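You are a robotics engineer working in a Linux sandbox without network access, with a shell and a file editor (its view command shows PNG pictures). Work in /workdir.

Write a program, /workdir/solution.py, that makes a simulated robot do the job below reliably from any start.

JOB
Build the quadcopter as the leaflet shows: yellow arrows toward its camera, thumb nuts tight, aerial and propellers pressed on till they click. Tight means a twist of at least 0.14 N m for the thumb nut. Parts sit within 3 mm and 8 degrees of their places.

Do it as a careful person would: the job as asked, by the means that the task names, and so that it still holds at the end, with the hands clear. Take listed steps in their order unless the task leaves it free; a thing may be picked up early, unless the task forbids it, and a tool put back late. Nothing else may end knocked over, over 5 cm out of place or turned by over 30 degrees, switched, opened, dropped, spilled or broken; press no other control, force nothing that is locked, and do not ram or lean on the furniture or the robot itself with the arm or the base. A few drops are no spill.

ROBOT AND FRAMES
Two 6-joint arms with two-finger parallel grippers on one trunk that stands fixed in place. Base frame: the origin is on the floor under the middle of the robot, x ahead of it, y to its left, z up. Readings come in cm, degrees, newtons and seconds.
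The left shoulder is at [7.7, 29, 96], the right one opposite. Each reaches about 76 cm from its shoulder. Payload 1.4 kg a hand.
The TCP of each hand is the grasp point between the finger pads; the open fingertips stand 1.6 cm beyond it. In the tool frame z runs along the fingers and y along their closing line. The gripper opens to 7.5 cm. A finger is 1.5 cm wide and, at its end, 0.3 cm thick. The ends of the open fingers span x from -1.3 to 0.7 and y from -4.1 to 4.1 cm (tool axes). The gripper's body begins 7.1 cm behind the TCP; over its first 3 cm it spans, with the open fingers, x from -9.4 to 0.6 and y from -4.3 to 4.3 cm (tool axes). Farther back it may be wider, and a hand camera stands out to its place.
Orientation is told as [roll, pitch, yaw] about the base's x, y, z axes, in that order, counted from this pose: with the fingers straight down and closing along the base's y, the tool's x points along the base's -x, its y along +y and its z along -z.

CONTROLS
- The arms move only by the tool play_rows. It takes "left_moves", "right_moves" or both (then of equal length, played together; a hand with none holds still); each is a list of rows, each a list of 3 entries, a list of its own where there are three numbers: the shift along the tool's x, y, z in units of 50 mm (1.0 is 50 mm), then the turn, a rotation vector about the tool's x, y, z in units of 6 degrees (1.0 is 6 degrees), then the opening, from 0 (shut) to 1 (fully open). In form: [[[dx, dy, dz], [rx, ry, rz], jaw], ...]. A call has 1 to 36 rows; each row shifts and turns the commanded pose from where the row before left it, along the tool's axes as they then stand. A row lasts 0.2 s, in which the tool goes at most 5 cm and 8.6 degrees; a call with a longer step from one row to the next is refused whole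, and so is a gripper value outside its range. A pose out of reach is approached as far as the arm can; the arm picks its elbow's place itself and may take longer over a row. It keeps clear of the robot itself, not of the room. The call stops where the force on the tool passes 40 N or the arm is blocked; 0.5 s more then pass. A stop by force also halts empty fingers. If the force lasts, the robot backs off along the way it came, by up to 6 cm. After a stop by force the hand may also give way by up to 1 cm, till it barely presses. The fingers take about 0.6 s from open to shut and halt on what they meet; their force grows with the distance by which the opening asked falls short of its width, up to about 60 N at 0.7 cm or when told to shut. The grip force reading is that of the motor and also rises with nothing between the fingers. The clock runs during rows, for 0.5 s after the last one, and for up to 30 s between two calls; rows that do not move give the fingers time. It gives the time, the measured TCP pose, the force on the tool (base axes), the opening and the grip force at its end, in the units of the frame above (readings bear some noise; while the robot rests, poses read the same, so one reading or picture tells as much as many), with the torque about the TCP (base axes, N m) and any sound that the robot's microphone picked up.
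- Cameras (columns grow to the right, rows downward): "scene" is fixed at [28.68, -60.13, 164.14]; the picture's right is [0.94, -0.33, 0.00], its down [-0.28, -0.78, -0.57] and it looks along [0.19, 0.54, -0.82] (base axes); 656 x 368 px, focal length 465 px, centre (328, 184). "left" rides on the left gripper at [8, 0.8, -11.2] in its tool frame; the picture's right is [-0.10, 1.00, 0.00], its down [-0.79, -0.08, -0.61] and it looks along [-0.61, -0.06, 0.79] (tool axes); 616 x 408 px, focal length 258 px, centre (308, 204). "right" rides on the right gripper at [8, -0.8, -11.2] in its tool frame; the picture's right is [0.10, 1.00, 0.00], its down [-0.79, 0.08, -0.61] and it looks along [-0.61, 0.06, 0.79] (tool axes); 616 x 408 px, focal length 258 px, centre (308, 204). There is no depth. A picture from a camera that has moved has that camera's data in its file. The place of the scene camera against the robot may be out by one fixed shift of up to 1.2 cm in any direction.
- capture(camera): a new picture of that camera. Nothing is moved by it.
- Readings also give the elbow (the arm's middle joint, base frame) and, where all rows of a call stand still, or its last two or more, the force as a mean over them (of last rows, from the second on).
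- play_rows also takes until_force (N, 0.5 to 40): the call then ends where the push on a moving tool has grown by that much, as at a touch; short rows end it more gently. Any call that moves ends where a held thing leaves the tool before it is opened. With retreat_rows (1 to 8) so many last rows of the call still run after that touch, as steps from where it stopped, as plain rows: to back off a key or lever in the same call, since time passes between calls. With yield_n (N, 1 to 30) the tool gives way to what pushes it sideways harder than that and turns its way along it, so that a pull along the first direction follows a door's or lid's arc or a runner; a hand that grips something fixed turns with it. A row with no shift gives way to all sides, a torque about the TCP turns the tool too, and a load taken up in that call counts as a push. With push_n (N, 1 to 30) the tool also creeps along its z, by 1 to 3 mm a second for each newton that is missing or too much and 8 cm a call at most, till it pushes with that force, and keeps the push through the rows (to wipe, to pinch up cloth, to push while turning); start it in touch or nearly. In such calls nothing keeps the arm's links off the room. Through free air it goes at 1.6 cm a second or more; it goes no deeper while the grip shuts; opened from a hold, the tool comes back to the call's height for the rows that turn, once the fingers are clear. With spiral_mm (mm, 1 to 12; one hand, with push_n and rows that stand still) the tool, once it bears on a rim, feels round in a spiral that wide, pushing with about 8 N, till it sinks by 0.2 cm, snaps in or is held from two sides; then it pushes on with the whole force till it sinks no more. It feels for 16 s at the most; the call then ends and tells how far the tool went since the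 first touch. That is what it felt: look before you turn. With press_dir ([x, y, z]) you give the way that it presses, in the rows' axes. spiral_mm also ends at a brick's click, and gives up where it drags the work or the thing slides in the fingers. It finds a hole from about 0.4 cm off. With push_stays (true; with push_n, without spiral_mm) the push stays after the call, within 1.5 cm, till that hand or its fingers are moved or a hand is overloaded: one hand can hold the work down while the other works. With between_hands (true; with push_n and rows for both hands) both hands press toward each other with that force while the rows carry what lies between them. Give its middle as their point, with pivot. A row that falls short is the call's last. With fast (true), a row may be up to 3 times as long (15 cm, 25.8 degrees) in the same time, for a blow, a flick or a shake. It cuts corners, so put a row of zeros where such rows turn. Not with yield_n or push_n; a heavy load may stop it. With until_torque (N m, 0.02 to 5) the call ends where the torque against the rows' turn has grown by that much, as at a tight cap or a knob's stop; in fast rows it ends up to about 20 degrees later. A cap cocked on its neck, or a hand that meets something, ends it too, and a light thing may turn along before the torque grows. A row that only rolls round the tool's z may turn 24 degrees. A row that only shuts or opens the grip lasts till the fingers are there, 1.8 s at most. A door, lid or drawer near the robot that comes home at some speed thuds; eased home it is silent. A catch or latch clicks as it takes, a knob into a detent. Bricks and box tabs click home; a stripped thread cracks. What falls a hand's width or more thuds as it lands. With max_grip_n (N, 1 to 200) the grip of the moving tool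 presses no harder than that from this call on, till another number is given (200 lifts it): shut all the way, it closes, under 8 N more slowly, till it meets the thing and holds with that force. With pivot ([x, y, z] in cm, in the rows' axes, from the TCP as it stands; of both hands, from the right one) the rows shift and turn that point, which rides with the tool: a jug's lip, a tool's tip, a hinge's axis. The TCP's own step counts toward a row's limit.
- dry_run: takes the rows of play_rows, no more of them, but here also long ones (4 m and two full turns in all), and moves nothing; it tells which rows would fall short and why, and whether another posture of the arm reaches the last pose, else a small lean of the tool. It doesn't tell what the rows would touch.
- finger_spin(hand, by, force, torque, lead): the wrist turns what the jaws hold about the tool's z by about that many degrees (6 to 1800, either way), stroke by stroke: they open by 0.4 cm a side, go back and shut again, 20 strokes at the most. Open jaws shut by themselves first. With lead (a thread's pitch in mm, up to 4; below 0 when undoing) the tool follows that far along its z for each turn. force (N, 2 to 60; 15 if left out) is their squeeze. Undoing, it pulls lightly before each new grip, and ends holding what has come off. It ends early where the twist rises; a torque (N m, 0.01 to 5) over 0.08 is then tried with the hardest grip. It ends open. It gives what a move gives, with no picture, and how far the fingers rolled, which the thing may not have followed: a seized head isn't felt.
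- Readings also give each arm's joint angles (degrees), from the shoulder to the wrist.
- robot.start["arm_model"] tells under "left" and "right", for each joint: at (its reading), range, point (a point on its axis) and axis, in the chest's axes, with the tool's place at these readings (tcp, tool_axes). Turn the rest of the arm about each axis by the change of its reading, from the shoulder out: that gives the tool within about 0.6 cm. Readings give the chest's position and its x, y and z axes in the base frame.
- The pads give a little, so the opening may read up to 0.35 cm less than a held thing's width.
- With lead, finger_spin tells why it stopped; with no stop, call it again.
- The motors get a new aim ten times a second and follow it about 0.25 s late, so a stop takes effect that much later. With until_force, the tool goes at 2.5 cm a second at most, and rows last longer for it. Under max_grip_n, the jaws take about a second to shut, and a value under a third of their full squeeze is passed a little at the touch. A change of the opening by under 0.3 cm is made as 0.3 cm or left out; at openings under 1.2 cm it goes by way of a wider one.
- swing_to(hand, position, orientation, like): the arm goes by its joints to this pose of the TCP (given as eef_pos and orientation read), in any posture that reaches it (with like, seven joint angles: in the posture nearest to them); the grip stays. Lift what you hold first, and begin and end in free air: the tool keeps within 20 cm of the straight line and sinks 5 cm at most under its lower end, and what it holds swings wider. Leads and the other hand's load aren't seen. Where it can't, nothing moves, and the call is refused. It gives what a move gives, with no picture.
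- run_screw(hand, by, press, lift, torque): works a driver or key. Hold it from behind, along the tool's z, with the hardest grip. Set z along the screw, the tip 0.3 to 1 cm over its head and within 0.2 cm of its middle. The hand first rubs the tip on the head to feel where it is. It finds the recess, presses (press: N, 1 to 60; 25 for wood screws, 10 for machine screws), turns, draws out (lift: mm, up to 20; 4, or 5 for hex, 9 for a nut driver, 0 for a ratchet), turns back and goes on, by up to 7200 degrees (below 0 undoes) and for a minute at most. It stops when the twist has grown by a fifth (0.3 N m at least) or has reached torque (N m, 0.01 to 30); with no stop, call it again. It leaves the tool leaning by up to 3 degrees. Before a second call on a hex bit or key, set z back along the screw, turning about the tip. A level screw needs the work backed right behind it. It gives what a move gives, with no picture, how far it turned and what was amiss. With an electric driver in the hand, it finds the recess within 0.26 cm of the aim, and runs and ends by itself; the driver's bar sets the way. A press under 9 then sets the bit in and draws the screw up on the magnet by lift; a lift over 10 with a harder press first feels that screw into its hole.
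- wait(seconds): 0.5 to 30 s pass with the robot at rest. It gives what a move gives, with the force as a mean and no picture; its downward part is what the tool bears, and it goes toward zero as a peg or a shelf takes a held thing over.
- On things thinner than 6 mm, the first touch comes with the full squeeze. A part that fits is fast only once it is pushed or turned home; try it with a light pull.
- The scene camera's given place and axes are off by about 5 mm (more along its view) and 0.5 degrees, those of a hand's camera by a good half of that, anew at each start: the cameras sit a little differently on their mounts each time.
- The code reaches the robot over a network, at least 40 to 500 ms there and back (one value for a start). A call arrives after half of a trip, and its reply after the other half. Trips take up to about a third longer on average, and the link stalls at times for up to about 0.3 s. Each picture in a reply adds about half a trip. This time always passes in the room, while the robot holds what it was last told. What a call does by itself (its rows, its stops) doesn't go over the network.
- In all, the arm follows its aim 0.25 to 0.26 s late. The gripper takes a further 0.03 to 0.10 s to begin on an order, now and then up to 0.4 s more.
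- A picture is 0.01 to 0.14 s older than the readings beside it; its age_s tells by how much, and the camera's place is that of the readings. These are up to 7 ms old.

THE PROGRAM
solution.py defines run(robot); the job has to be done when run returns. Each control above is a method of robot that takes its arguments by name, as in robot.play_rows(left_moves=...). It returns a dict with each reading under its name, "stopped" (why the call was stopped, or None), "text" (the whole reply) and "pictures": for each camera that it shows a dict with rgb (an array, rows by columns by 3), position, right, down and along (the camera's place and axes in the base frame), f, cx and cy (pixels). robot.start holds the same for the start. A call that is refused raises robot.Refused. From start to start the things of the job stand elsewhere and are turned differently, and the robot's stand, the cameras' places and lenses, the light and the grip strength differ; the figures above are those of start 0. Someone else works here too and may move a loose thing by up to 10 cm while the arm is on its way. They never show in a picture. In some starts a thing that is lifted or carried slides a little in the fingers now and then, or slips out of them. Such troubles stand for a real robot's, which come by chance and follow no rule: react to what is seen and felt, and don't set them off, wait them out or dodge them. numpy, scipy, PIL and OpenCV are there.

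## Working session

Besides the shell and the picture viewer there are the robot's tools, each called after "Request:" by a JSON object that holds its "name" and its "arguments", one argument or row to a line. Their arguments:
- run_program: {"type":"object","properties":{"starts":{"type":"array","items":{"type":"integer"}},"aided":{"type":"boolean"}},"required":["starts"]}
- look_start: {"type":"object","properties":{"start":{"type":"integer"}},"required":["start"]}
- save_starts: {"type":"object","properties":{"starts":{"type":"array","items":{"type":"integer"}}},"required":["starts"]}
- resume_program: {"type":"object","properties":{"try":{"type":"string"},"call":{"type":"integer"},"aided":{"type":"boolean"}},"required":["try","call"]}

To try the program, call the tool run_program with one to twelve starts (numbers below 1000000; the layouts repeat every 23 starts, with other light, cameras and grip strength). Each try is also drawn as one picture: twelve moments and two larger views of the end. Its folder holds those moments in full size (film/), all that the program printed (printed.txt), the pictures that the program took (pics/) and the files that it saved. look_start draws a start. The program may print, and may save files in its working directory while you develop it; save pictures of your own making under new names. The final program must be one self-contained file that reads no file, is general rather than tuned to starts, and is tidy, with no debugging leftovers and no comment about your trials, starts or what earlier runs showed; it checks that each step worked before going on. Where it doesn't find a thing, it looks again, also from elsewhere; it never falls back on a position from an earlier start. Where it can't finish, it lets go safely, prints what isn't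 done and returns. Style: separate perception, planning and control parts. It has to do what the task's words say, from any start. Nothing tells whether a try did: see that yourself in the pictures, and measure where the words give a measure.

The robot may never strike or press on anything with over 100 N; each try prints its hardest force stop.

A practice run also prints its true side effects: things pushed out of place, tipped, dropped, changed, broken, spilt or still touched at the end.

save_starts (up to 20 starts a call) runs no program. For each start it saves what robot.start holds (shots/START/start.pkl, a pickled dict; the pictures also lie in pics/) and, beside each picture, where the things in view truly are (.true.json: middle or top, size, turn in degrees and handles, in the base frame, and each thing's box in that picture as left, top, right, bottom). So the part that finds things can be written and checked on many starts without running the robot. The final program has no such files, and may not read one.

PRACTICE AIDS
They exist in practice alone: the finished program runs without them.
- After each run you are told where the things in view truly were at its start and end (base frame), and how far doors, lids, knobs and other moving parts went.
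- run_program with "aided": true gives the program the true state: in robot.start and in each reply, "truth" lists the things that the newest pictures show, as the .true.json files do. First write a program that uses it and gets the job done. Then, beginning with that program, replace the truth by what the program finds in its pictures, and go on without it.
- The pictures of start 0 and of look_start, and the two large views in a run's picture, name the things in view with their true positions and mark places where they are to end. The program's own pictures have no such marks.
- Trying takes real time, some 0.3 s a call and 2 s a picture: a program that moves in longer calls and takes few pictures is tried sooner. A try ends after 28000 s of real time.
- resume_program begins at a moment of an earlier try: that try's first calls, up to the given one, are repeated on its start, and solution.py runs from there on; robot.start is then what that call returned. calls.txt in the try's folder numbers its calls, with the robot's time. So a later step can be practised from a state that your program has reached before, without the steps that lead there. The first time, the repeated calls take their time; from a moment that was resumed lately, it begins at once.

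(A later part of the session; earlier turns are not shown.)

View /tmp/m.png

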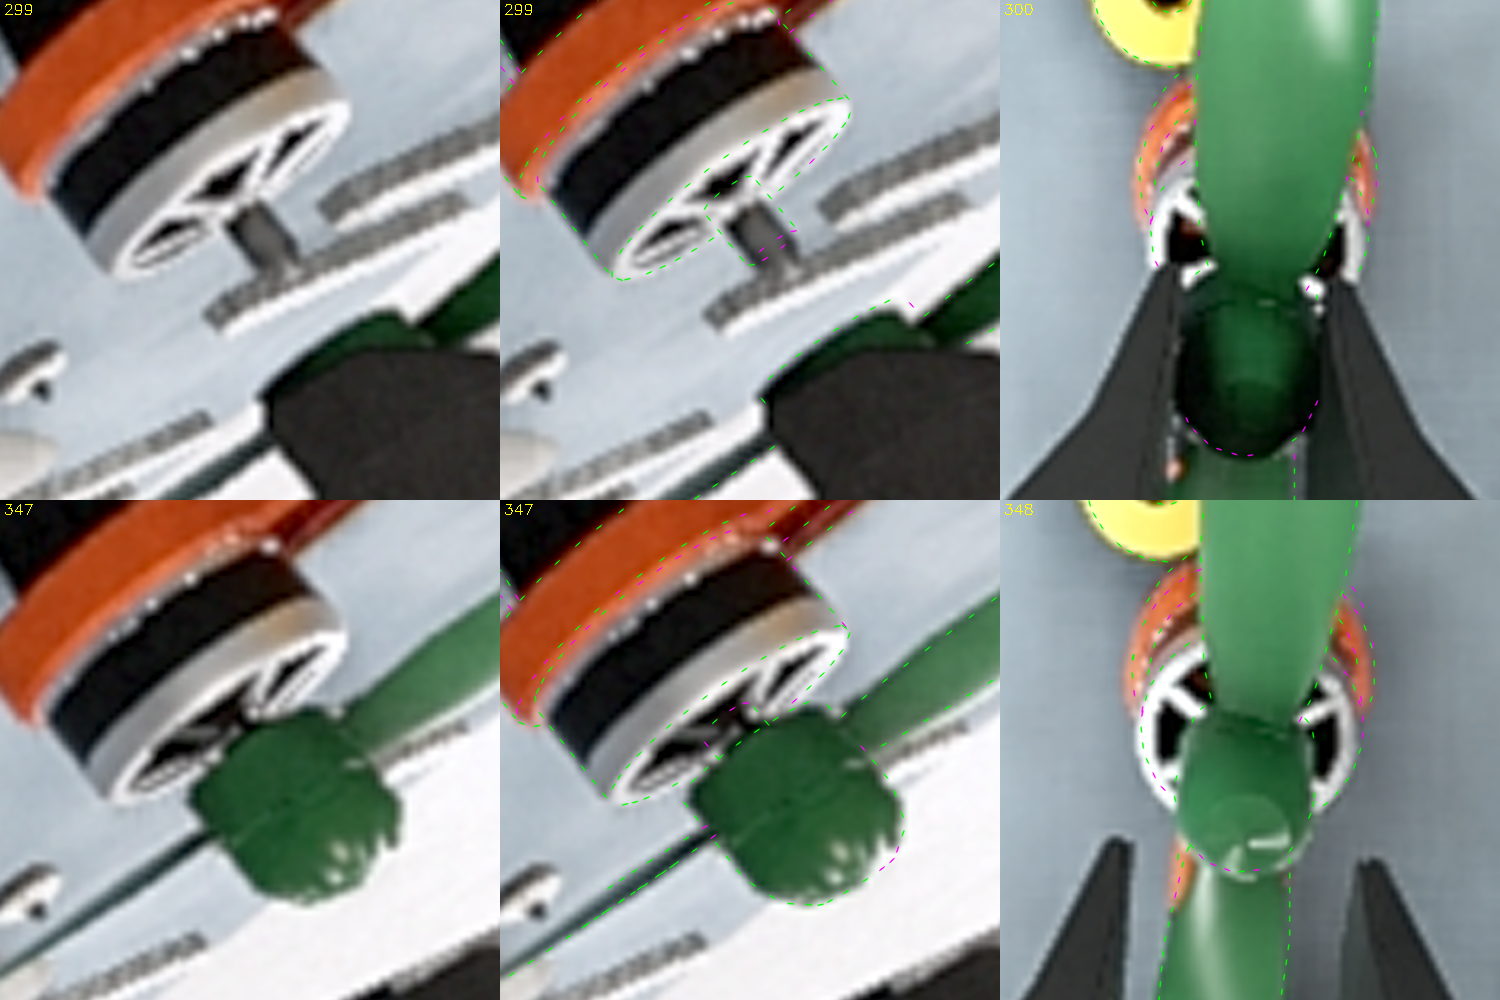

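```bash
cd /workdir; cat src/30_kinematics.py src/40_views.py
```

```text
# ====================================================================================== kinematics

SIDES = ("left", "right")
FINGERS_DOWN = np.diag([-1.0, 1.0, -1.0])
MOVING_JOINTS = [0, 1, 3, 4, 5, 6]


def read_pose(reply, side):
    spin = Rotation.from_euler("xyz", reply[side + "_orientation"], degrees=True).as_matrix()
    return pose(spin @ FINGERS_DOWN, reply[side + "_eef_pos"])


def read_joints(reply, side):
    return rad(reply[side + "_joint angles"])[MOVING_JOINTS]


def lens_pose(picture):
    axes = np.array([picture["right"], picture["down"], picture["along"]]).T
    return pose(Rotation.from_matrix(axes).as_matrix(), picture["position"])


class Chain:
    """One arm's joints, and the calibration that leads from its readings to where it truly is.

    The calibration holds six joint offsets, the give of four joints under the hand's weight, and the
    steps from the stated to the true place of the camera on the hand and of the arm in the room.
    """
    STRETCHED = rad([0, 90, 0, 0, 90, 0])
    USUAL = np.r_[np.zeros(6), rad([0.008, 0.0, 0.035, 0.04]), np.zeros(12)]
    SPREAD = np.r_[rad([1, 1.5, 1.5, 2.5, 2, 2]), rad([0.01, 0.01, 0.03, 0.04]),
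                   [0.25] * 3, rad([0.3] * 3), [0.8] * 3, rad([1.0] * 3)]

    def __init__(self, start, side):
        model = start["arm_model"][side]
        chest = pose(np.array(start["chest axes"]).T, start["chest position"])
        self.side, self.sign = side, 1 if side == "left" else -1
        self.rest = rad(model["at"])[MOVING_JOINTS]
        self.limits = rad(model["range"])[MOVING_JOINTS]
        self.points = apply(chest, np.array(model["point"])[MOVING_JOINTS])
        self.axes = unit(np.array(model["axis"])[MOVING_JOINTS] @ chest[:3, :3].T)
        self.tool = chest @ pose(Rotation.from_matrix(np.array(model["tool_axes"]).T).as_matrix(), model["tcp"])
        self.mount = inverse(read_pose(start, side)) @ lens_pose(start["pictures"][side])
        self.calibration = self.USUAL.copy()
        tool, points, _ = self.forward(self.STRETCHED)
        self.foot = np.r_[points[0, :2], points[1, 2]]
        upper, fore = points[2] - points[1], points[3] - points[2]
        wrist = np.array([points[4, 0], points[5, 1], points[5, 2]])
        self.lengths = points[1, 0] - points[0, 0], norm(upper), norm(fore), wrist[0] - points[3, 0]
        self.crook = math.atan2(fore[2], fore[0])
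        self.wrist = apply(inverse(tool), wrist)

    def forward(self, joints):
        """The tool's pose, and a point on and the direction of each joint's axis."""
        t, points, axes = np.eye(4), [], []
        for i in range(6):
            t = t @ turn(self.axes[i], joints[..., i] - self.rest[i], self.points[i])
            points.append(apply(t, self.points[i]))
            axes.append(t[..., :3, :3] @ self.axes[i])
        return t @ self.tool, np.stack(points, -2), np.stack(axes, -2)

    def solve(self, tool):
        """The joint angles that forward takes to these poses, and how much longer the arm could stretch there."""
        step, upper, fore, hand = self.lengths
        x, y, z = np.moveaxis(apply(tool, self.wrist) - self.foot, -1, 0)
        out = np.hypot(x, y)
        across = (x[..., None] * tool[..., 1, :3] - y[..., None] * tool[..., 0, :3]) / out[..., None]
        pitch = np.arctan2(-tool[..., 2, 2], (x * tool[..., 0, 2] + y * tool[..., 1, 2]) / out)
        out, up = out - step - hand * np.cos(pitch), z + hand * np.sin(pitch)
        span = np.hypot(out, up)
        bend = np.arccos(np.clip((span ** 2 - upper ** 2 - fore ** 2) / (2 * upper * fore), -1, 1))
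        shoulder = np.arctan2(out, up) - np.arctan2(fore * np.sin(bend), upper + fore * np.cos(bend))
        elbow = bend + self.crook
        joints = [-self.sign * np.arctan2(y, x), shoulder, elbow, wrap(pitch + np.pi / 2 - shoulder - elbow),
                  np.pi / 2 + self.sign * np.arcsin(np.clip(across[..., 2], -1, 1)),
                  self.sign * np.arctan2(-across[..., 0], across[..., 1])]
        return np.stack(joints, -1), upper + fore - span

    def _loads(self, joints):
        """The lever of the hand's weight about the four joints that give under it."""
        tool, points, axes = self.forward(joints)
        lever = apply(tool, [-3, 0, -9])[..., None, :] - points
        return np.sum(axes * np.cross(lever, -Z), -1)[..., 1:5]

    def slack(self, joints):
        """True joint angles less the read ones."""
        error = np.zeros(np.shape(joints)) + self.calibration[:6]
        error[..., 1:5] += self.calibration[6:10] * self._loads(joints)
        return error

    def joints_for(self, tool):
        """The joint readings at which the tool truly has these poses."""
        true = self.solve(inverse(self.placement()) @ tool)[0]
        return true - self.slack(true)

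    def room(self, tool):
        """How far the tool can move at these poses before the arm meets a limit (below 0: out of reach)."""
        true, spare = self.solve(inverse(self.placement()) @ tool)
        joints = true - self.calibration[:6]
        to_limit = np.minimum(joints - self.limits[:, 0], self.limits[:, 1] - joints).min(-1) - rad(1)
        to_straight = joints[..., 2] - self.crook - rad(12)
        return np.minimum(np.minimum(spare - 0.25, 10 * to_straight), 20 * to_limit)

    def reachable(self, tools):
        """These poses, with those out of reach replaced by what the joints' limits allow."""
        joints = np.clip(self.joints_for(tools), *(self.limits + rad([1.5, -1.5])).T)
        joints[:, 2] = np.maximum(joints[:, 2], self.crook + rad(12))
        return np.where(self.room(tools)[:, None, None] < 0, self.true_tool(joints), tools)

    def command_for(self, tool):
        """The poses that the arm reads when its tool truly has these."""
        joints = self.joints_for(tool)
        return self.forward(joints)[0] @ inverse(self.true_tool(joints)) @ tool

    def jacobian(self, joints):
        """The shift of the TCP and the turn of the tool, in the base frame, for each joint's turn."""
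        tool, points, axes = self.forward(joints)
        return np.hstack([np.cross(axes, tool[:3, 3] - points), axes]).T

    def true_tool(self, joints):
        return self.placement() @ self.forward(joints + self.slack(joints))[0]

    def corrected(self, read, joints):
        """The true pose of the tool when it reads so."""
        return self.true_tool(joints) @ inverse(self.forward(joints)[0]) @ read

    def true_mount(self):
        return self.mount @ nudge(self.calibration[10:16])

    def placement(self):
        return shift(*self.foot) @ nudge(self.calibration[16:]) @ shift(*-self.foot)

    def sensitivity(self, joints):
        """The motion of the tool in the base frame for each value of the calibration."""
        _, points, axes = self.forward(joints + self.slack(joints))
        motion = adjoint(self.placement()) @ np.hstack([np.cross(points, axes), axes]).T
        whole = adjoint(self.placement() @ shift(*self.foot))
        return np.hstack([motion, motion[:, 1:5] * self._loads(joints), np.zeros((6, 6)), whole])


class Stance:
    """One arm at rest: its readings, and where its tool and its lens truly are.

    The fix is the small step in the tool's axes that pictures have shown beyond the calibration.
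    """

    def __init__(self, chain, read, joints, width, fix=np.eye(4)):
        self.chain, self.side, self.read, self.joints, self.width, self.fix = chain, chain.side, read, joints, width, fix
        self.refresh()

    def refresh(self):
        self.tool = self.chain.corrected(self.read, self.joints) @ self.fix
        self.lens = self.tool @ self.chain.true_mount()

    def tool_rates(self):
        return self.chain.sensitivity(self.joints)

    def lens_rates(self):
        rates = self.tool_rates()
        rates[:, 10:16] = adjoint(self.lens)
        return rates


# ============================================================================ perception: pictures

@functools.cache
def material_table():
    """How likely each material is, for every colour in steps of 1/36 of the mat's."""
    red, green, blue = (np.indices((64, 64, 64), np.float32).reshape(3, -1) + 0.5) / 36
    lightness = (red + green + blue) / 3
    tint = ((2 * red - green - blue) / 6 ** 0.5 + 1j * (green - blue) / 2 ** 0.5) / (lightness + 0.15)
    noise, table = 0.02 + 0.012 / (lightness + 0.1), []
    for hue, spread, saturations, lightnesses in COLOURS.values():
        turned = tint * np.exp(-1j * rad(hue))
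        nearest = np.clip(turned.real, *saturations)
        misfit = (((turned.real - nearest) / (noise + 0.2 * saturations[0])) ** 2
                  + (turned.imag / (noise + rad(spread) * nearest)) ** 2
                  + ((lightness - np.clip(lightness, *lightnesses)) / 0.06) ** 2)
        table.append((1 + misfit / 4) ** -2)
    table = np.array(table + [0 * lightness], np.float32)
    return (table / (table.sum(0) + 0.05)).T.copy()


def shares(colours, materials):
    """How likely it is that colours, relative to the mat's, are of these materials."""
    steps = np.minimum(colours * 36, 63).astype(np.int32)
    return material_table()[steps[..., 0] * 4096 + steps[..., 1] * 64 + steps[..., 2], materials]


class View:
    """A picture from a hand's camera, with the stances of both arms when it was taken."""

    def __init__(self, picture, side, stances):
        self.rgb, self.side, self.stances, self.stance = picture["rgb"], side, stances, stances[side]
        self.focal, self.centre = picture["f"], np.array([picture["cx"], picture["cy"]]) - 0.5
        self.size = np.array(self.rgb.shape[1::-1])
        self.mat_colour = np.array([160, 172, 188], np.float32)

    @property
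    def eye(self):
        return self.stance.lens[:3, 3]

    def refresh(self):
        for stance in self.stances.values():
            stance.refresh()

    def project(self, points):
        """The pixels of points and their distances along the view."""
        local = (points - self.eye) @ self.stance.lens[:3, :3]
        return self.centre + self.focal * local[..., :2] / np.maximum(local[..., 2:], 0.5), local[..., 2]

    def rays(self, pixels):
        flat = (np.asarray(pixels, float) - self.centre) / self.focal
        return unit(np.concatenate([flat, np.ones_like(flat[..., :1])], -1) @ self.stance.lens[:3, :3].T)

    def on_level(self, pixels, height):
        rays = self.rays(pixels)
        return self.eye + rays * ((height - self.eye[2]) / np.minimum(rays[..., 2], -1e-3))[..., None]

    def covers(self, pixels, border=2):
        return np.all((pixels > border) & (pixels < self.size - 1 - border), -1)

    def pixel_rates(self, points):
        """The change of the pixels of points with their motion (n x 2 x 3)."""
        axes = self.stance.lens[:3, :3]
        local = (points - self.eye) @ axes
        depth = np.maximum(local[:, 2], 0.5)
        rates = np.zeros((len(points), 2, 3))
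        rates[:, 0, 0] = rates[:, 1, 1] = 1
        rates[:, :, 2] = -local[:, :2] / depth[:, None]
        return rates @ axes.T * (self.focal / depth)[:, None, None]

    def colours(self, pixels):
        """The colours at rows of pixels, relative to the mat's."""
        found = cv2.remap(self.rgb, pixels.astype(np.float32), None, cv2.INTER_LINEAR, borderMode=cv2.BORDER_REPLICATE)
        return found / self.mat_colour

    def clear_of_hand(self):
        """A mask of the pixels that the camera's own hand can't cover."""
        mask = np.full(self.rgb.shape[:2], 255, np.uint8)
        outline = np.array([[-73, -49], [77, -49], [207, 86], [172, 204], [-158, 204], [-193, 91]]) + self.centre
        return cv2.fillPoly(mask, [outline.astype(np.int32)], 0)


class Unknowns:
    """What a least-squares fit may change: bodies with their beliefs, stances and calibrations.

    A belief is a pose, and the information on a step from it.
    """
    FIX_SPREAD = np.r_[[0.1] * 3, rad([0.2] * 3)]

    def __init__(self, beliefs, stances, chains):
        self.beliefs, self.stances, self.chains = beliefs, list(dict.fromkeys(stances)), chains
        self.slots, self.size, self.information = {}, 0, None
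        for thing in [*beliefs, *self.stances, *chains]:
            width = len(Chain.USUAL) if isinstance(thing, Chain) else 6
            self.slots[thing], self.size = slice(self.size, self.size + width), self.size + width

    def rates(self, links):
        """The motion for each unknown, from pairs of a thing and the motion for each of its values."""
        rates = np.zeros((6, self.size))
        for thing, rate in links:
            if thing in self.slots:
                rates[:, self.slots[thing]] += rate
        return rates

    def priors(self):
        for body, (mean, information) in self.beliefs.items():
            yield body, information, offset(body.pose, mean)
        for stance in self.stances:
            yield stance, np.diag(self.FIX_SPREAD ** -2), offset(stance.fix, np.eye(4))
        for chain in self.chains:
            yield chain, np.diag(Chain.SPREAD ** -2), Chain.USUAL - chain.calibration

    def solve(self, normal, right):
        """Adds what is believed to the normal equations, and makes the step that they ask for."""
        for thing, information, way in self.priors():
            normal[self.slots[thing], self.slots[thing]] += information
            right[self.slots[thing]] += information @ way
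        self.information, step = normal, np.linalg.solve(normal, right)
        for body in self.beliefs:
            body.pose = body.pose @ nudge(step[self.slots[body]])
        for chain in self.chains:
            chain.calibration += step[self.slots[chain]]
        for stance in self.stances:
            stance.fix = stance.fix @ nudge(step[self.slots[stance]])
            stance.refresh()
        return step

    def spread(self, body):
        """The covariance of a step from the body's fitted pose."""
        return np.linalg.inv(self.information)[self.slots[body], self.slots[body]]


def match_features(views):
    """Follows small features from picture to picture: rows of (view, feature, column, row)."""
    finder, found = cv2.SIFT_create(1200, contrastThreshold=0.02), []
    for view in views:
        keys, marks = finder.detectAndCompute(cv2.cvtColor(view.rgb, cv2.COLOR_RGB2GRAY), view.clear_of_hand())
        found.append((np.array([key.pt for key in keys]) - 0.25, np.sqrt(marks / marks.sum(1, keepdims=True))))
    leader = {}

    def root(key):
        while leader.setdefault(key, key) != key:
            key = leader[key]
        return key

    for i, j in itertools.combinations(range(len(views)), 2):
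        likeness = found[i][1] @ found[j][1].T
        best = likeness.argmax(1)
        second, first = np.sqrt(np.maximum(2 - 2 * np.partition(likeness, -2, axis=1)[:, -2:], 0)).T
        a = np.flatnonzero((first < 0.75 * second) & (likeness.argmax(0)[best] == np.arange(len(best))))
        rays_a, rays_b = views[i].rays(found[i][0][a]), views[j].rays(found[j][0][best[a]])
        across = np.cross(unit(views[j].eye - views[i].eye), rays_a)
        a = a[np.abs(np.sum(across * rays_b, 1)) < 0.15]
        if len(a) < 12:
            continue
        flat = [(found[k][0][rows] - views[k].centre) / views[k].focal for k, rows in ((i, a), (j, best[a]))]
        essential, agree = cv2.findEssentialMat(*flat, np.eye(3), cv2.USAC_ACCURATE, 0.999, 1 / views[i].focal)
        if essential is not None and agree.sum() >= 12:
            for k in a[agree.ravel() > 0]:
                leader[root((i, k))] = root((j, best[k]))
    tracks = {}
    for key in list(leader):
        tracks.setdefault(root(key), []).append(key)
    tracks = [t for t in tracks.values() if len({i for i, _ in t}) == len(t)]
    return np.array([(i, n, *found[i][0][k]) for n, track in enumerate(tracks) for i, k in track])


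def calibrate_on_features(views, chains):
    """Finds the arms' calibration that lets the rays to each matched feature meet."""
    rows = match_features(views)
    which, track, pixels = rows[:, 0].astype(int), rows[:, 1].astype(int), rows[:, 2:]
    groups = [np.flatnonzero(which == i) for i in range(len(views))]
    per_track = functools.partial(np.add.reduceat, indices=np.flatnonzero(np.diff(track, prepend=-1)))
    rays, eyes = np.zeros((2, len(rows), 3))
    for view, group in zip(views, groups):
        rays[group], eyes[group] = view.rays(pixels[group]), view.eye
    across = 1.003 * np.eye(3) - rays[:, :, None] * rays[:, None]
    points = np.linalg.solve(per_track(across), per_track(across @ (eyes + 50 * rays)[..., None]))[..., 0]
    unknowns = Unknowns({}, [view.stance for view in views], list(chains.values()))
    for tolerance in np.maximum(25 * 0.8 ** np.arange(22), 0.8):
        by_point, by_unknown = np.zeros((len(rows), 2, 3)), np.zeros((len(rows), 2, unknowns.size + 1))
        for view, group in zip(views, groups):
            at, stance = points[track[group]], view.stance
            seen, depths = view.project(at)
            misses = pixels[group] - seen
            weights = ((depths > 5) / np.hypot(tolerance, norm(misses, axis=1)))[:, None, None]
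            by_point[group] = rates = view.pixel_rates(at) * weights
            motions = unknowns.rates([(stance, adjoint(stance.tool)), (stance.chain, stance.lens_rates())])
            by_unknown[group] = np.concatenate([np.concatenate([-rates, rates @ skew(at)], 2) @ motions, misses[..., None] * weights], 2)
        own, shared = (per_track(np.swapaxes(by_point, 1, 2) @ other) for other in (by_point, by_unknown))
        solved = np.linalg.solve(own * (1 + 1e-4 * np.eye(3)) + 1e-4 * np.eye(3), shared)
        flat, shared_flat, solved_flat = (a.reshape(-1, unknowns.size + 1) for a in (by_unknown, shared, solved))
        system = flat.T @ flat - shared_flat.T @ solved_flat
        points += solved[..., -1] - solved[..., :-1] @ unknowns.solve(system[:-1, :-1], system[:-1, -1])
```

```bash
cd /workdir; cat src/45_fit.py src/55_scene.py
```

```text
# ======================================================================= perception: fitting shapes

class Body:
    """A shape in the scene. Its pose is in the base frame, or in the tool's if a hand carries it."""

    def __init__(self, shape, at, carrier=None, kind=None):
        self.shape, self.pose, self.carrier, self.kind, self.failures = shape, at, carrier, kind, 0

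    @property
    def middle(self):
        return apply(self.pose, self.shape.middle)

    def belief(self, shift_spread, turn_spread, mean=None):
        """That the body is about at this pose, or where it is: at its middle, or at the TCP if it is carried.

        The spreads are in cm and degrees, for all or for each of the axes in which the pose is given.
        """
        mean = self.pose if mean is None else mean
        rates = adjoint(mean if self.carrier else moved(mean, -apply(mean, self.shape.middle)))
        information = np.diag(np.r_[np.ones(3) * shift_spread, np.ones(3) * rad(turn_spread)] ** -2.0)
        return mean, rates.T @ information @ rates

    def seen_at(self, view):
        return view.stances[self.carrier].tool @ self.pose if self.carrier else self.pose


def hand_bodies(stance):
    fingers = [Body(shape, shift(y=side * stance.width / 2), stance.side) for shape, side in zip(FINGERS, (1, -1))]
    return fingers + [Body(PALM, np.eye(4), stance.side)]


class Stage:
    """The bodies that one view may show, the hands among them, for casting its rays."""

    def __init__(self, view, bodies):
        self.view = view
        self.bodies = list(bodies) + [body for stance in view.stances.values() for body in hand_bodies(stance)]
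        self.poses = np.array([body.seen_at(view) for body in self.bodies])
        towards = np.array([apply(at, body.shape.middle) for at, body in zip(self.poses, self.bodies)]) - view.eye
        self.distances, self.bearings = norm(towards, axis=1), unit(towards)
        self.radii = np.array([body.shape.radius for body in self.bodies])
        share = self.radii / self.distances
        self.cones = np.where(share < 1, np.sqrt(np.maximum(1 - share ** 2, 0)), -1)

    def cast(self, pixels, farthest=np.inf, without=None):
        """For the rays through pixels: the range, the body's number, the material and the normal met."""
        rays, count = self.view.rays(pixels), len(pixels)
        ranges, met = np.full(count, np.inf), np.full(count, -1)
        materials, normals = np.zeros(count, int), np.tile(Z, (count, 1))
        within = (rays @ self.bearings.T >= self.cones) & (self.distances - self.radii < farthest)
        for k in np.flatnonzero(within.any(0)):
            if self.bodies[k] is without:
                continue
            rows, shape, at = np.flatnonzero(within[:, k]), self.bodies[k].shape, self.poses[k]
            found, faces = shape.cast(apply(inverse(at), self.view.eye), rays[rows] @ at[:3, :3])
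            nearer = found < ranges[rows]
            rows, faces = rows[nearer], faces[nearer]
            ranges[rows], met[rows] = found[nearer], k
            materials[rows], normals[rows] = shape.materials[faces], shape.normals[faces] @ at[:3, :3].T
        return ranges, met, materials, normals


class Outline:
    """Points on the edges of a body that a view shows, and where across them the picture has an edge."""
    STEP = 0.5

    def __init__(self, stage, body, reach):
        view, shape = stage.view, body.shape
        number = stage.bodies.index(body)
        at = stage.poses[number]
        self.view, self.body = view, body
        self.offsets = np.arange(-reach, reach + 0.01, self.STEP)
        facing = (shape.normals @ apply(inverse(at), view.eye) > shape.levels)[shape.edge_faces]
        rows = np.flatnonzero((facing[:, 0] != facing[:, 1]) | (facing[:, 0] & shape.edge_creases))
        pixels, depths = view.project(apply(at, shape.edge_points[rows]))
        rows = rows[view.covers(pixels, 3) & (depths > 3)]
        self.rows = rows[:0]
        if len(rows) < 4:
            return
        points = apply(at, shape.edge_points[rows])
        along = (view.pixel_rates(points) @ (shape.edge_tangents[rows] @ at[:3, :3].T)[..., None])[..., 0]
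        covered = np.cumsum(np.minimum(norm(along, axis=1) * shape.edge_lengths[rows], 2.5))
        spacing = max(2.5, covered[-1] / 400)
        picked = np.flatnonzero(np.diff(np.floor(covered / spacing), prepend=0) > 0)
        rows, points, across = rows[picked], points[picked], unit(along[picked, ::-1] * [1, -1])
        pixels, distances = view.project(points)[0], norm(points - view.eye, axis=1)
        flanks = stage.cast(np.vstack([pixels - 0.9 * across, pixels + 0.9 * across]))
        ranges, met, materials, normals = [np.stack(np.split(values, 2)) for values in flanks]
        own = (met == number) & (np.abs(ranges - distances) < 0.15 + 0.02 * distances)
        hidden = (met != number) & (ranges < distances - 0.3)
        plain = (materials[0] == materials[1]) & (np.sum(normals[0] * normals[1], 1) > 0.8)
        shown = own.any(0) & ~hidden.any(0) & ~plain
        self.rows, self.pixels, self.across = rows[shown], pixels[shown], across[shown]
        self.materials = materials[:, shown]
        if len(self.rows):
            self._measure()

    def _measure(self):
        """Finds the colour steps across the edges, and rates them by the materials on their two sides."""
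        reach = self.offsets[-1] + 1.5
        line = np.arange(-reach, reach + 0.01, self.STEP)
        colours = self.view.colours(self.pixels[:, None] + line[:, None] * self.across[:, None])
        size = norm(colours[:, 5:-1] - colours[:, 1:-5], axis=2)
        before, here, after = size[:, :-2], size[:, 1:-1], size[:, 2:]
        bend = np.minimum(before - 2 * here + after, -1e-6)
        self.places = self.offsets[1:-1] + self.STEP * np.clip((before - after) / (2 * bend), -1, 1)
        first, second = [shares(colours, materials[:, None]) for materials in self.materials]
        self.clear = self.materials[0] != self.materials[1]
        contrast = np.clip((first - second)[:, 1:-7] - (first - second)[:, 7:-1], 0.04, 1)
        alike = np.where(self.materials[0, :, None] == MIXED, 0.4, 0.6 * first[:, 1:-7] * first[:, 7:-1])
        self.ratings = ((here >= before) & (here > after)) * here ** 2 / (here ** 2 + 0.2 ** 2)
        self.ratings *= np.where(self.clear[:, None], contrast, alike)

    def misses(self, tolerance):
        """The body's edge points, how far the picture's edges lie from them, and the trust in each."""
        points = apply(self.body.seen_at(self.view), self.body.shape.edge_points[self.rows])
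        drift = np.sum((self.view.project(points)[0] - self.pixels) * self.across, 1)
        gaps = self.places - drift[:, None]
        shares = self.ratings * np.exp(-0.5 * (gaps / tolerance) ** 2)
        total = shares.sum(1)
        return points, np.sum(shares * gaps, 1) / (total + 1e-9), total / (total + 0.15)

    def equations(self, tolerance):
        """Normal equations for a small motion of the body against the lens, in the base frame."""
        points, gaps, trust = self.misses(tolerance)
        pull = np.sum(self.view.pixel_rates(points) * self.across[..., None], 1)
        rates = np.hstack([pull, np.cross(points, pull)])
        weighted = rates.T * trust * np.where(self.clear, 1, 0.3) / max(tolerance, 0.8) ** 2
        return weighted @ rates, weighted @ gaps


class Fit:
    """Moves the unknowns till the edges of the free bodies and the marks lie on those of the pictures."""

    def __init__(self, views, bodies, unknowns, marks=()):
        self.views, self.bodies, self.unknowns = views, bodies, unknowns
        self.marks = list(dict.fromkeys([*unknowns.beliefs, *marks]))
        self.outlines = []

    def run(self, *reaches):
        """Each reach is how many pixels from the expected edges one round searches."""
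        for reach in reaches:
            stages = [Stage(view, self.bodies) for view in self.views]
            outlines = [Outline(stage, body, reach) for stage in stages for body in self.marks]
            self.outlines = [outline for outline in outlines if len(outline.rows) >= 4]
            for tolerance in np.geomspace(reach / 2, max(reach / 8, 0.7), 5):
                self._step(tolerance)
        return self

    def _rates(self, outline):
        """The motion of an outline's body against the lens, for each unknown."""
        view, body = outline.view, outline.body
        links = [(view.stance, -adjoint(view.stance.tool)), (body, adjoint(body.seen_at(view)))]
        if body.carrier:
            links.append((view.stances[body.carrier], adjoint(view.stances[body.carrier].tool)))
        if self.unknowns.chains:
            links.append((view.stance.chain, -view.stance.lens_rates()))
            if body.carrier:
                links.append((view.stances[body.carrier].chain, view.stances[body.carrier].tool_rates()))
        return self.unknowns.rates(links)

    def _step(self, tolerance):
        normal, right = np.zeros((self.unknowns.size,) * 2), np.zeros(self.unknowns.size)
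        for outline in self.outlines:
            (square, pull), rates = outline.equations(tolerance), self._rates(outline)
            used = np.flatnonzero(rates.any(0))
            normal[np.ix_(used, used)] += rates[:, used].T @ square @ rates[:, used]
            right += rates.T @ pull
        self.unknowns.solve(normal, right)


class Scene:
    """What the pictures have shown: the mat and its holders, the drone so far, and the loose and carried parts."""

    def __init__(self, views, chains):
        self.chains = list(chains.values())
        calibrate_on_features(views, chains)
        self.mat, self.holders, self.built, self.loose, self.carried = find_mat(views), [], [], [], []
        self.bare = grid(np.arange(-16, 17.0), np.arange(-41, 42.0), [0]).reshape(-1, 3)
        self.mat_colours = {}
        self.balance(views)
        Fit(views, self.bodies, Unknowns({self.mat: self.mat.belief(1.5, 2)}, [], [])).run(30, 24, 14, 8)
        self.calibrate(views, 8, 4)
        self.holders = [Body(shape, self.mat.pose @ at) for shape, at in HOLDERS]
        evidence = self.evidence(views)
        self.built = [body for _, body in find(BASE, 1, evidence, views, self.bodies, lifts=[0])]
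        evidence.explain(*self.built)
        self.find_missing(evidence, views)
        self.calibrate(views, 4, 3)
        for base in self.built:
            base.pose = shift(*base.pose[:3, 3]) @ turn(Z, heading(base.pose[:3, 0]))

    @property
    def bodies(self):
        return [self.mat, *self.holders, *self.built, *self.loose, *self.carried]

    def missing(self, kind):
        return kind.count - sum(body.kind is kind for body in self.bodies)

    def balance(self, views):
        """Sets the white balance of views; one that shows too little of the mat gets that of its camera's last."""
        for view in views:
            if take_mat_colour(view, apply(self.mat.pose, self.bare)):
                self.mat_colours[view.side] = view.mat_colour
            view.mat_colour = self.mat_colours.get(view.side, view.mat_colour)

    def calibrate(self, views, *reaches):
        """Fits the arms' calibration and all bodies at once, with the mat level at its height."""
        level = shift(*self.mat.pose[:2, 3], MAT_TOP) @ turn(Z, heading(self.mat.pose[:3, 0]))
        beliefs = {body: body.belief(0.5, 10) for body in self.bodies}
        beliefs[self.mat] = level, np.diag(np.array([3, 3, 0.005, 1e-4, 1e-4, 0.1]) ** -2)
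        Fit(views, self.bodies, Unknowns(beliefs, [view.stance for view in views], self.chains)).run(*reaches)

    def evidence(self, views):
        """What the views show on and round the mat, besides the bodies that are known."""
        corners = apply(self.mat.pose, self.mat.shape.corners)
        evidence = Evidence(views, (*corners.min(0)[:2] - [4, 8], MAT_TOP - 0.2), (*corners.max(0)[:2] + 8, MAT_TOP + 4.6))
        evidence.explain(*self.bodies[1:])
        return evidence

    def find_missing(self, evidence, views):
        for kind in filter(self.missing, LOOSE_KINDS):
            for _, body in find(kind, self.missing(kind), evidence, views, self.bodies):
                self.loose.append(body)
                evidence.explain(body)

    def search(self, views):
        """Forgets the loose parts that these views don't bear out, and looks for all that are missing."""
        for part in list(self.loose):
            best = views_of(part, views, self.bodies, 4)
            if best and self.refit(part, best, 0.3) < 0.12:
                self.loose.remove(part)
        self.find_missing(self.evidence(views), views)

    def refit(self, part, views, spread):
        """Fits a lying part that is about so far from where it is believed to be; tells how well it agrees."""
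        belief = part.belief((spread, spread, 0.1), (3, 3, 40 * spread / part.shape.radius))
        Fit(views, self.bodies, Unknowns({part: belief}, [], [])).run(round(4 + 25 * spread), 7, 4)
        return agreement(part, views, self.bodies)

    def measure(self, beliefs, views, *reaches):
        """Fits parts together with the stances of the arms, by the drone as it stands; tells how well each agrees."""
        stances = [stance for view in views for stance in view.stances.values()]
        Fit(views, self.bodies, Unknowns(beliefs, stances, []), self.built).run(*reaches)
        return [agreement(part, views, self.bodies) for part in beliefs]
```

```bash
cd /workdir; cat src/50_find.py
```

```text
# ======================================================================== perception: finding parts

def silhouette(view, bodies, margin=2):
    """A mask of the pixels that these bodies cover, and a margin round them."""
    mask = np.zeros(view.rgb.shape[:2], np.uint8)
    for body in bodies:
        for solid in body.shape.solids:
            pixels, depths = view.project(apply(body.seen_at(view), solid.corners))
            if depths.max() > 1:
                cv2.fillConvexPoly(mask, cv2.convexHull(np.round(pixels).astype(np.int32)), 1)
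    return cv2.dilate(mask, np.ones((2 * margin + 1,) * 2, np.uint8)) > 0


def clear_of_hands(view):
    return ~silhouette(view, [body for stance in view.stances.values() for body in hand_bodies(stance)])


def take_mat_colour(view, bare):
    """Sets a view's white balance from points of bare mat; tells if it shows enough of them."""
    pixels, depths = view.project(bare)
    columns, rows = pixels[view.covers(pixels) & (depths > 1) & (norm(bare - view.eye, axis=1) < 50)].astype(int).T
    colours = view.rgb[rows, columns][clear_of_hands(view)[rows, columns]]
    if len(colours) >= 40:
        view.mat_colour = np.median(colours, axis=0).astype(np.float32)
    return len(colours) >= 40


def grid(xs, ys, zs):
    return np.stack(np.meshgrid(xs, ys, zs, indexing="ij"), -1)


def beyond_mat(mat, points):
    """How far points lie beyond the mat's edge; what lies beyond its near edge counts three times."""
    x, y, _ = apply(inverse(mat.pose), points).T
    return np.maximum(np.maximum(x - mat.shape.high[0], 3 * (mat.shape.low[0] - x)), np.abs(y) - mat.shape.high[1])


class Evidence:
    """For cells of space: in what share of the views each material shows where the cell is.

    The layer of the mixed material holds how much the views count. Wide white fields are left out.
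    """
    CELL = 0.4

    def __init__(self, views, low, high):
        self.low = np.array(low, float)
        self.cells = grid(*(np.arange(a, b + 0.01, self.CELL) for a, b in zip(low, high)))
        points = self.cells.reshape(-1, 3)
        self.sums, self.sources = np.zeros((len(points), len(MATERIALS)), np.float32), []
        for view in views:
            layers = cv2.GaussianBlur(shares(view.rgb / view.mat_colour, slice(None)), (5, 5), 0.9)
            layers[..., MIXED] = 1
            layers = (layers * 255 * clear_of_hands(view)[..., None]).astype(np.uint8).reshape(-1, len(MATERIALS))
            pixels, depths = view.project(points)
            rows = np.flatnonzero(view.covers(pixels, 0) & (depths > 3)).astype(np.int32)
            pixels = np.round(pixels[rows]).astype(np.int32) @ np.array([1, view.size[0]], np.int32)
            weights = ((25 / np.maximum(norm(points[rows] - view.eye, axis=1), 15)) ** 2 / 255).astype(np.float32)[:, None]
            self.sums[rows] += layers[pixels] * weights
            self.sources.append((view, layers, rows, pixels, weights))
        self._share_out()

    def _share_out(self):
        self.shares = (self.sums / (self.sums[:, MIXED:] + 0.15)).T.reshape(-1, *self.cells.shape[:3]).copy()
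        self.shares[WHITE] = ndimage.white_tophat(self.shares[WHITE], (13, 13, 1))

    def at(self, points, materials):
        places = (points - self.low) / self.CELL
        layers = np.broadcast_to(materials, places.shape[:-1])
        return ndimage.map_coordinates(self.shares, [layers, *np.moveaxis(places, -1, 0)], order=1, mode="nearest")

    def explain(self, *bodies):
        """Takes out of the evidence the pixels that known bodies cover."""
        for view, layers, rows, pixels, weights in self.sources:
            covered = silhouette(view, bodies, 1).ravel()
            hit = np.flatnonzero(covered[pixels])
            self.sums[rows[hit]] -= layers[pixels[hit]] * weights[hit]
            layers[covered] = 0
        self._share_out()

    def suggest(self, kind, count, mat, lifts):
        """The likeliest poses of a kind of part, best first."""
        template = template_of(kind)
        poses = np.array([at for rest in kind.rests for at in self._proposals(template, rest, mat, lifts)])
        if not len(poses):
            return []
        poses = first = self._distinct(kind, poses, self.rate(template, poses), count, 0.7, 20)
        random, middle = np.random.default_rng(0), shift(*kind.shape.middle)
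        for size in np.geomspace(0.4, 0.08, 12):
            steps = random.normal(size=(24, 6)) * size * np.r_[[1] * 3, [1 / max(kind.shape.radius, 4)] * 3]
            steps[0] = 0
            trials = poses[:, None] @ middle @ pose(Rotation.from_rotvec(steps[:, 3:]).as_matrix(), steps[:, :3]) @ inverse(middle)
            scores = self.rate(template, trials.reshape(-1, 4, 4)).reshape(len(poses), -1)
            scores -= 2 / kind.shape.radius * angle_between(trials[..., 2, :3], first[:, None, 2, :3]) ** 2
            poses = trials[np.arange(len(poses)), scores.argmax(1)]
        return self._distinct(kind, poses, scores.max(1), count, 0.4, 10)

    @staticmethod
    def _distinct(kind, poses, scores, count, distance, degrees):
        """The best poses, of which none are alike and only a few stand for the same place."""
        kept = []
        for at in poses[np.argsort(-scores)]:
            crowd = [other for other in kept if abs(at[2, 2] - other[2, 2]) < 0.5 and kind.alike(at, other, 0.7 * kind.shape.radius, 181)]
            if len(crowd) < 1 + kind.shape.radius and not any(kind.alike(at, other, distance, degrees) for other in crowd):
                kept.append(at)
            if len(kept) == count:
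                break
        return np.array(kept)

    def _proposals(self, template, rest, mat, lifts):
        """For each bearing of a part that lies so, the places where the cells have its materials."""
        kind, size = template.kind, np.array(self.shares.shape[1:])
        points, materials, weights, anchor, mark = template.upper_side(rest)
        seeds = self.cells[:, :, 0][self.shares[mark].max(-1) > 0.25] * [1, 1, 0]
        seeds = seeds[beyond_mat(mat, seeds) < (1 if mark == WHITE else 5)]
        upright = kind.is_round and abs(rest[2, 2]) > 0.99
        bearings = np.linspace(0, 2 * np.pi, 1 if upright else round(12 + 4 * kind.shape.radius), endpoint=False)
        strides = np.array([size[1] * size[2], size[2], 1])
        for lift in lifts if len(seeds) else []:
            places = seeds[self.at(seeds + (anchor[2] + lift) * Z, mark) > 0.2]
            starts = np.round((places - self.low * [1, 1, 0]) / self.CELL).astype(int) @ strides
            for at in shift(z=lift) @ turn(Z, bearings) @ shift(*-anchor[:2]) if len(places) else []:
                steps = np.round((apply(at, points) - self.low * Z) / self.CELL).astype(int)
                steps[:, 2] = np.clip(steps[:, 2], 0, size[2] - 1)
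                scores = self.shares.take(starts[:, None] + (steps @ strides + materials * size.prod()), mode="clip") @ weights
                for _ in range(12 if upright else 6):
                    if scores.max() > 0.2:
                        yield moved(at @ rest, places[scores.argmax()])
                        scores[norm(places - places[scores.argmax()], axis=1) < 2] = 0

    def rate(self, template, poses):
        """How much more of each of a part's materials the views show on it than round it, at these poses."""
        middles, points = apply(poses, template.kind.shape.middle), apply(poses, template.points).astype(np.float32)
        shown, counted = np.zeros((2, len(poses), 2, len(template.weights)), np.float32)
        for view, layers, *_ in self.sources:
            (pixels, depths), distances = view.project(middles), norm(middles - view.eye, axis=1)
            rows = np.flatnonzero(view.covers(pixels, -10) & (depths > 3) & (distances < 48))
            towards = ((view.eye - middles[rows])[:, None] @ poses[rows, :3, :3])[:, 0]
            roles = template.roles[np.argmax(towards @ template.DIRECTIONS.T, 1)]
            pixels = view.project(points[rows])[0] + 0.5
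            weights = roles * (view.covers(pixels, 0) * (25 / distances[rows, None]) ** 2 / 255)[:, None].astype(np.float32)
            cells = (pixels.astype(np.int32) @ np.array([1, view.size[0]], np.int32)) * len(MATERIALS)
            shown[rows] += (weights * layers.take(cells + template.materials, mode="clip")[:, None]) @ template.groups
            counted[rows] += (weights * layers.take(cells + MIXED, mode="clip")[:, None]) @ template.groups
        on, off = np.moveaxis(shown / (counted + 4), 1, 0)
        sunk = np.maximum(TABLE_TOP - apply(poses, template.kind.shape.corners[::3])[..., 2].min(1), 0)
        return (on - off) @ template.weights - 0.2 * sunk


class Template:
    """Points on and round the faces of each of a part's materials.

    The roles tell, for each direction of view, which of them show that material and which don't.
    """
    DIRECTIONS = unit(np.random.default_rng(0).normal(size=(240, 3)))

    def __init__(self, kind):
        shape, random = kind.shape, np.random.default_rng(0)
        self.kind, self.skin = kind, shape.materials[shape.skin_faces]
        self.skin[np.bincount(self.skin)[self.skin] < 10] = MIXED
        own, areas = np.unique(self.skin[self.skin != MIXED], return_counts=True)
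        self.weights = areas ** 0.3 / np.sum(areas ** 0.3)
        self.materials = np.repeat(own, (40 + 160 * self.weights).astype(int))
        self.points = np.array([random.choice(shape.skin_points[self.skin == material]) for material in self.materials])
        self.points[::2] += 0.7 * unit(random.normal(size=self.points[::2].shape))
        self.groups = (self.materials[:, None] == own).astype(np.float32)
        rays = np.repeat(-self.DIRECTIONS, len(self.points), 0)
        faces = shape.cast(np.tile(self.points, (len(self.DIRECTIONS), 1)) - 30 * rays, rays)[1]
        met = np.where(faces < 0, MAT, shape.materials[faces]).reshape(len(self.DIRECTIONS), -1)
        self.roles = np.stack([met == self.materials, (met != self.materials) & (met != MIXED)], 1)

    def upper_side(self, rest):
        """Points in the faces that show as the part lies so, with their materials and weights, and the
        middle and the material of the most telling ones."""
        shape = self.kind.shape
        normals = shape.normals[shape.skin_faces]
        rows = np.flatnonzero((normals @ rest[2, :3] > -0.3) & (self.skin != MIXED))
        groups = {material: rows[self.skin[rows] == material] for material in np.unique(self.skin[rows])}
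        rows = np.concatenate([group[::1 + len(group) // 40] for group in groups.values()])
        points, materials = apply(rest, shape.skin_points[rows] - 0.1 * normals[rows]), self.skin[rows]
        weights = np.bincount(materials)[materials] ** -1.0
        mark = YELLOW if YELLOW in groups else self.kind.colour
        telling = points[materials == mark]
        return points, materials, weights / weights.sum(), telling[norm(telling - telling.mean(0), axis=1).argmin()], mark


template_of = functools.cache(Template)


def shown_skin(stage, body, count=150):
    """Pixels and materials of points on a body's faces that a view shows, and their share of those facing it."""
    view, shape, at = stage.view, body.shape, body.seen_at(stage.view)
    towards = unit(apply(inverse(at), view.eye) - shape.skin_points)
    rows = np.flatnonzero(np.sum(towards * shape.normals[shape.skin_faces], 1) > 0.2)
    rows = rows[::1 + len(rows) // count]
    points = apply(at, shape.skin_points[rows])
    pixels, depths = view.project(points)
    shown = view.covers(pixels) & (depths > 3)
    if shown.any():
        shown[shown] = stage.cast(pixels[shown])[0] > norm(points[shown] - view.eye, axis=1) - 0.2
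    return pixels[shown], shape.materials[shape.skin_faces[rows[shown]]], shown.mean()


def views_of(body, views, bodies, count):
    """The views that show the body best."""
    merits = []
    for view in views:
        middle = apply(body.seen_at(view), body.shape.middle)
        pixel, depth = view.project(middle)
        near = depth > 3 and view.covers(pixel, -view.focal * body.shape.radius / depth)
        merits.append(shown_skin(Stage(view, bodies), body, 30)[2] / norm(middle - view.eye) if near else 0)
    return [views[k] for k in np.argsort(merits)[::-1][:count] if merits[k] > 0.25 * max(merits)]


def agreement(body, views, bodies):
    """How well the colours and the edges in the views bear the body out, from 0 to 1."""
    colours, materials, edges = [], [], []
    for view in views:
        stage = Stage(view, bodies)
        pixels, own, _ = shown_skin(stage, body)
        outline = Outline(stage, body, 2)
        if len(pixels) and len(outline.rows):
            colours.append(shares(view.colours(pixels[None])[0], own))
            materials.append(own)
            edges.append(outline.misses(0.8)[2][outline.clear])
    if not colours:
        return 0.0
    colours, materials, edges = map(np.concatenate, (colours, materials, edges))
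    known = materials != MIXED
    if not known.any() or not len(edges):
        return 0.0
    return float(np.average(colours[known], weights=np.bincount(materials)[materials[known]] ** -0.4) * edges.mean())


def clash(a, b):
    """Whether two bodies claim the same space. A part may rest on a holder, or be put over its pin."""
    if norm(a.middle - b.middle) > a.shape.radius + b.shape.radius:
        return False
    depths = [one.shape.depth(apply(inverse(one.pose) @ other.pose, other.shape.cloud)) for one, other in ((b, a), (a, b))]
    return max(np.mean(d > -0.1) for d in (depths if b.kind else depths[:1])) > 0.2


def find(kind, wanted, evidence, views, bodies, lifts=(-0.5, 0, 0.4, 0.8)):
    """Up to so many parts of a kind that the views show besides the known bodies, with their agreement."""
    tried, found = [], []
    for at in evidence.suggest(kind, 16 + 4 * wanted, bodies[0], lifts):
        body = Body(kind.shape, at, kind=kind)
        sure = [other for score, other in found if score > 0.28]
        if len(sure) == wanted:
            break
        if any(clash(body, other) for other in sure):
            continue
        best = views_of(body, views, bodies + [body], 6)
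        Fit(best, bodies + [body], Unknowns({body: body.belief(0.5, 10)}, [], [])).run(round(5 + kind.shape.radius), 8, 5, 3)
        if apply(body.pose, kind.shape.corners)[:, 2].min() > TABLE_TOP - 0.4:
            tried.append((agreement(body, best, bodies + [body]), body))
        found = []
        for score, body in sorted(tried, key=lambda item: -item[0]):
            if score > 0.15 and not any(clash(body, other) for other in bodies[1:] + [other for _, other in found]):
                found.append((score, body))
    found = found[:wanted]
    find.rest = [round(s, 2) for s, b in sorted(tried, key=lambda item: -item[0]) if not any(clash(b, o) for _, o in found)][:2]
    return found


def find_mat(views):
    """The mat, as the oblong of its size that holds the most of the colour at the middle of the table."""
    middle = grid(np.arange(42, 70.0), np.arange(-30, 31.0), [MAT_TOP]).reshape(-1, 3)
    evidence = Evidence([view for view in views if take_mat_colour(view, middle)], (26, -66, MAT_TOP), (88, 66, MAT_TOP))
    field, found = evidence.shares[MAT, :, :, 0] + 2 * evidence.shares[WOOD, :, :, 0], []
    for bearing in rad(np.arange(-20, 21, 1.0)):
        corners = apply(turn(Z, bearing), MAT_SHAPE.corners)[:, 1::-1] / Evidence.CELL + 120
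        oblong = cv2.fillConvexPoly(np.zeros((241, 241), np.float32), cv2.convexHull(np.round(corners).astype(np.int32)), 1)
        held = cv2.filter2D(field - 0.3, -1, oblong / oblong.sum(), borderType=cv2.BORDER_CONSTANT)
        found.append((held.max(), bearing, evidence.cells.reshape(-1, 3)[held.argmax()]))
    _, bearing, centre = max(found, key=lambda item: item[0])
    return Body(MAT_SHAPE, moved(turn(Z, bearing), centre))
```

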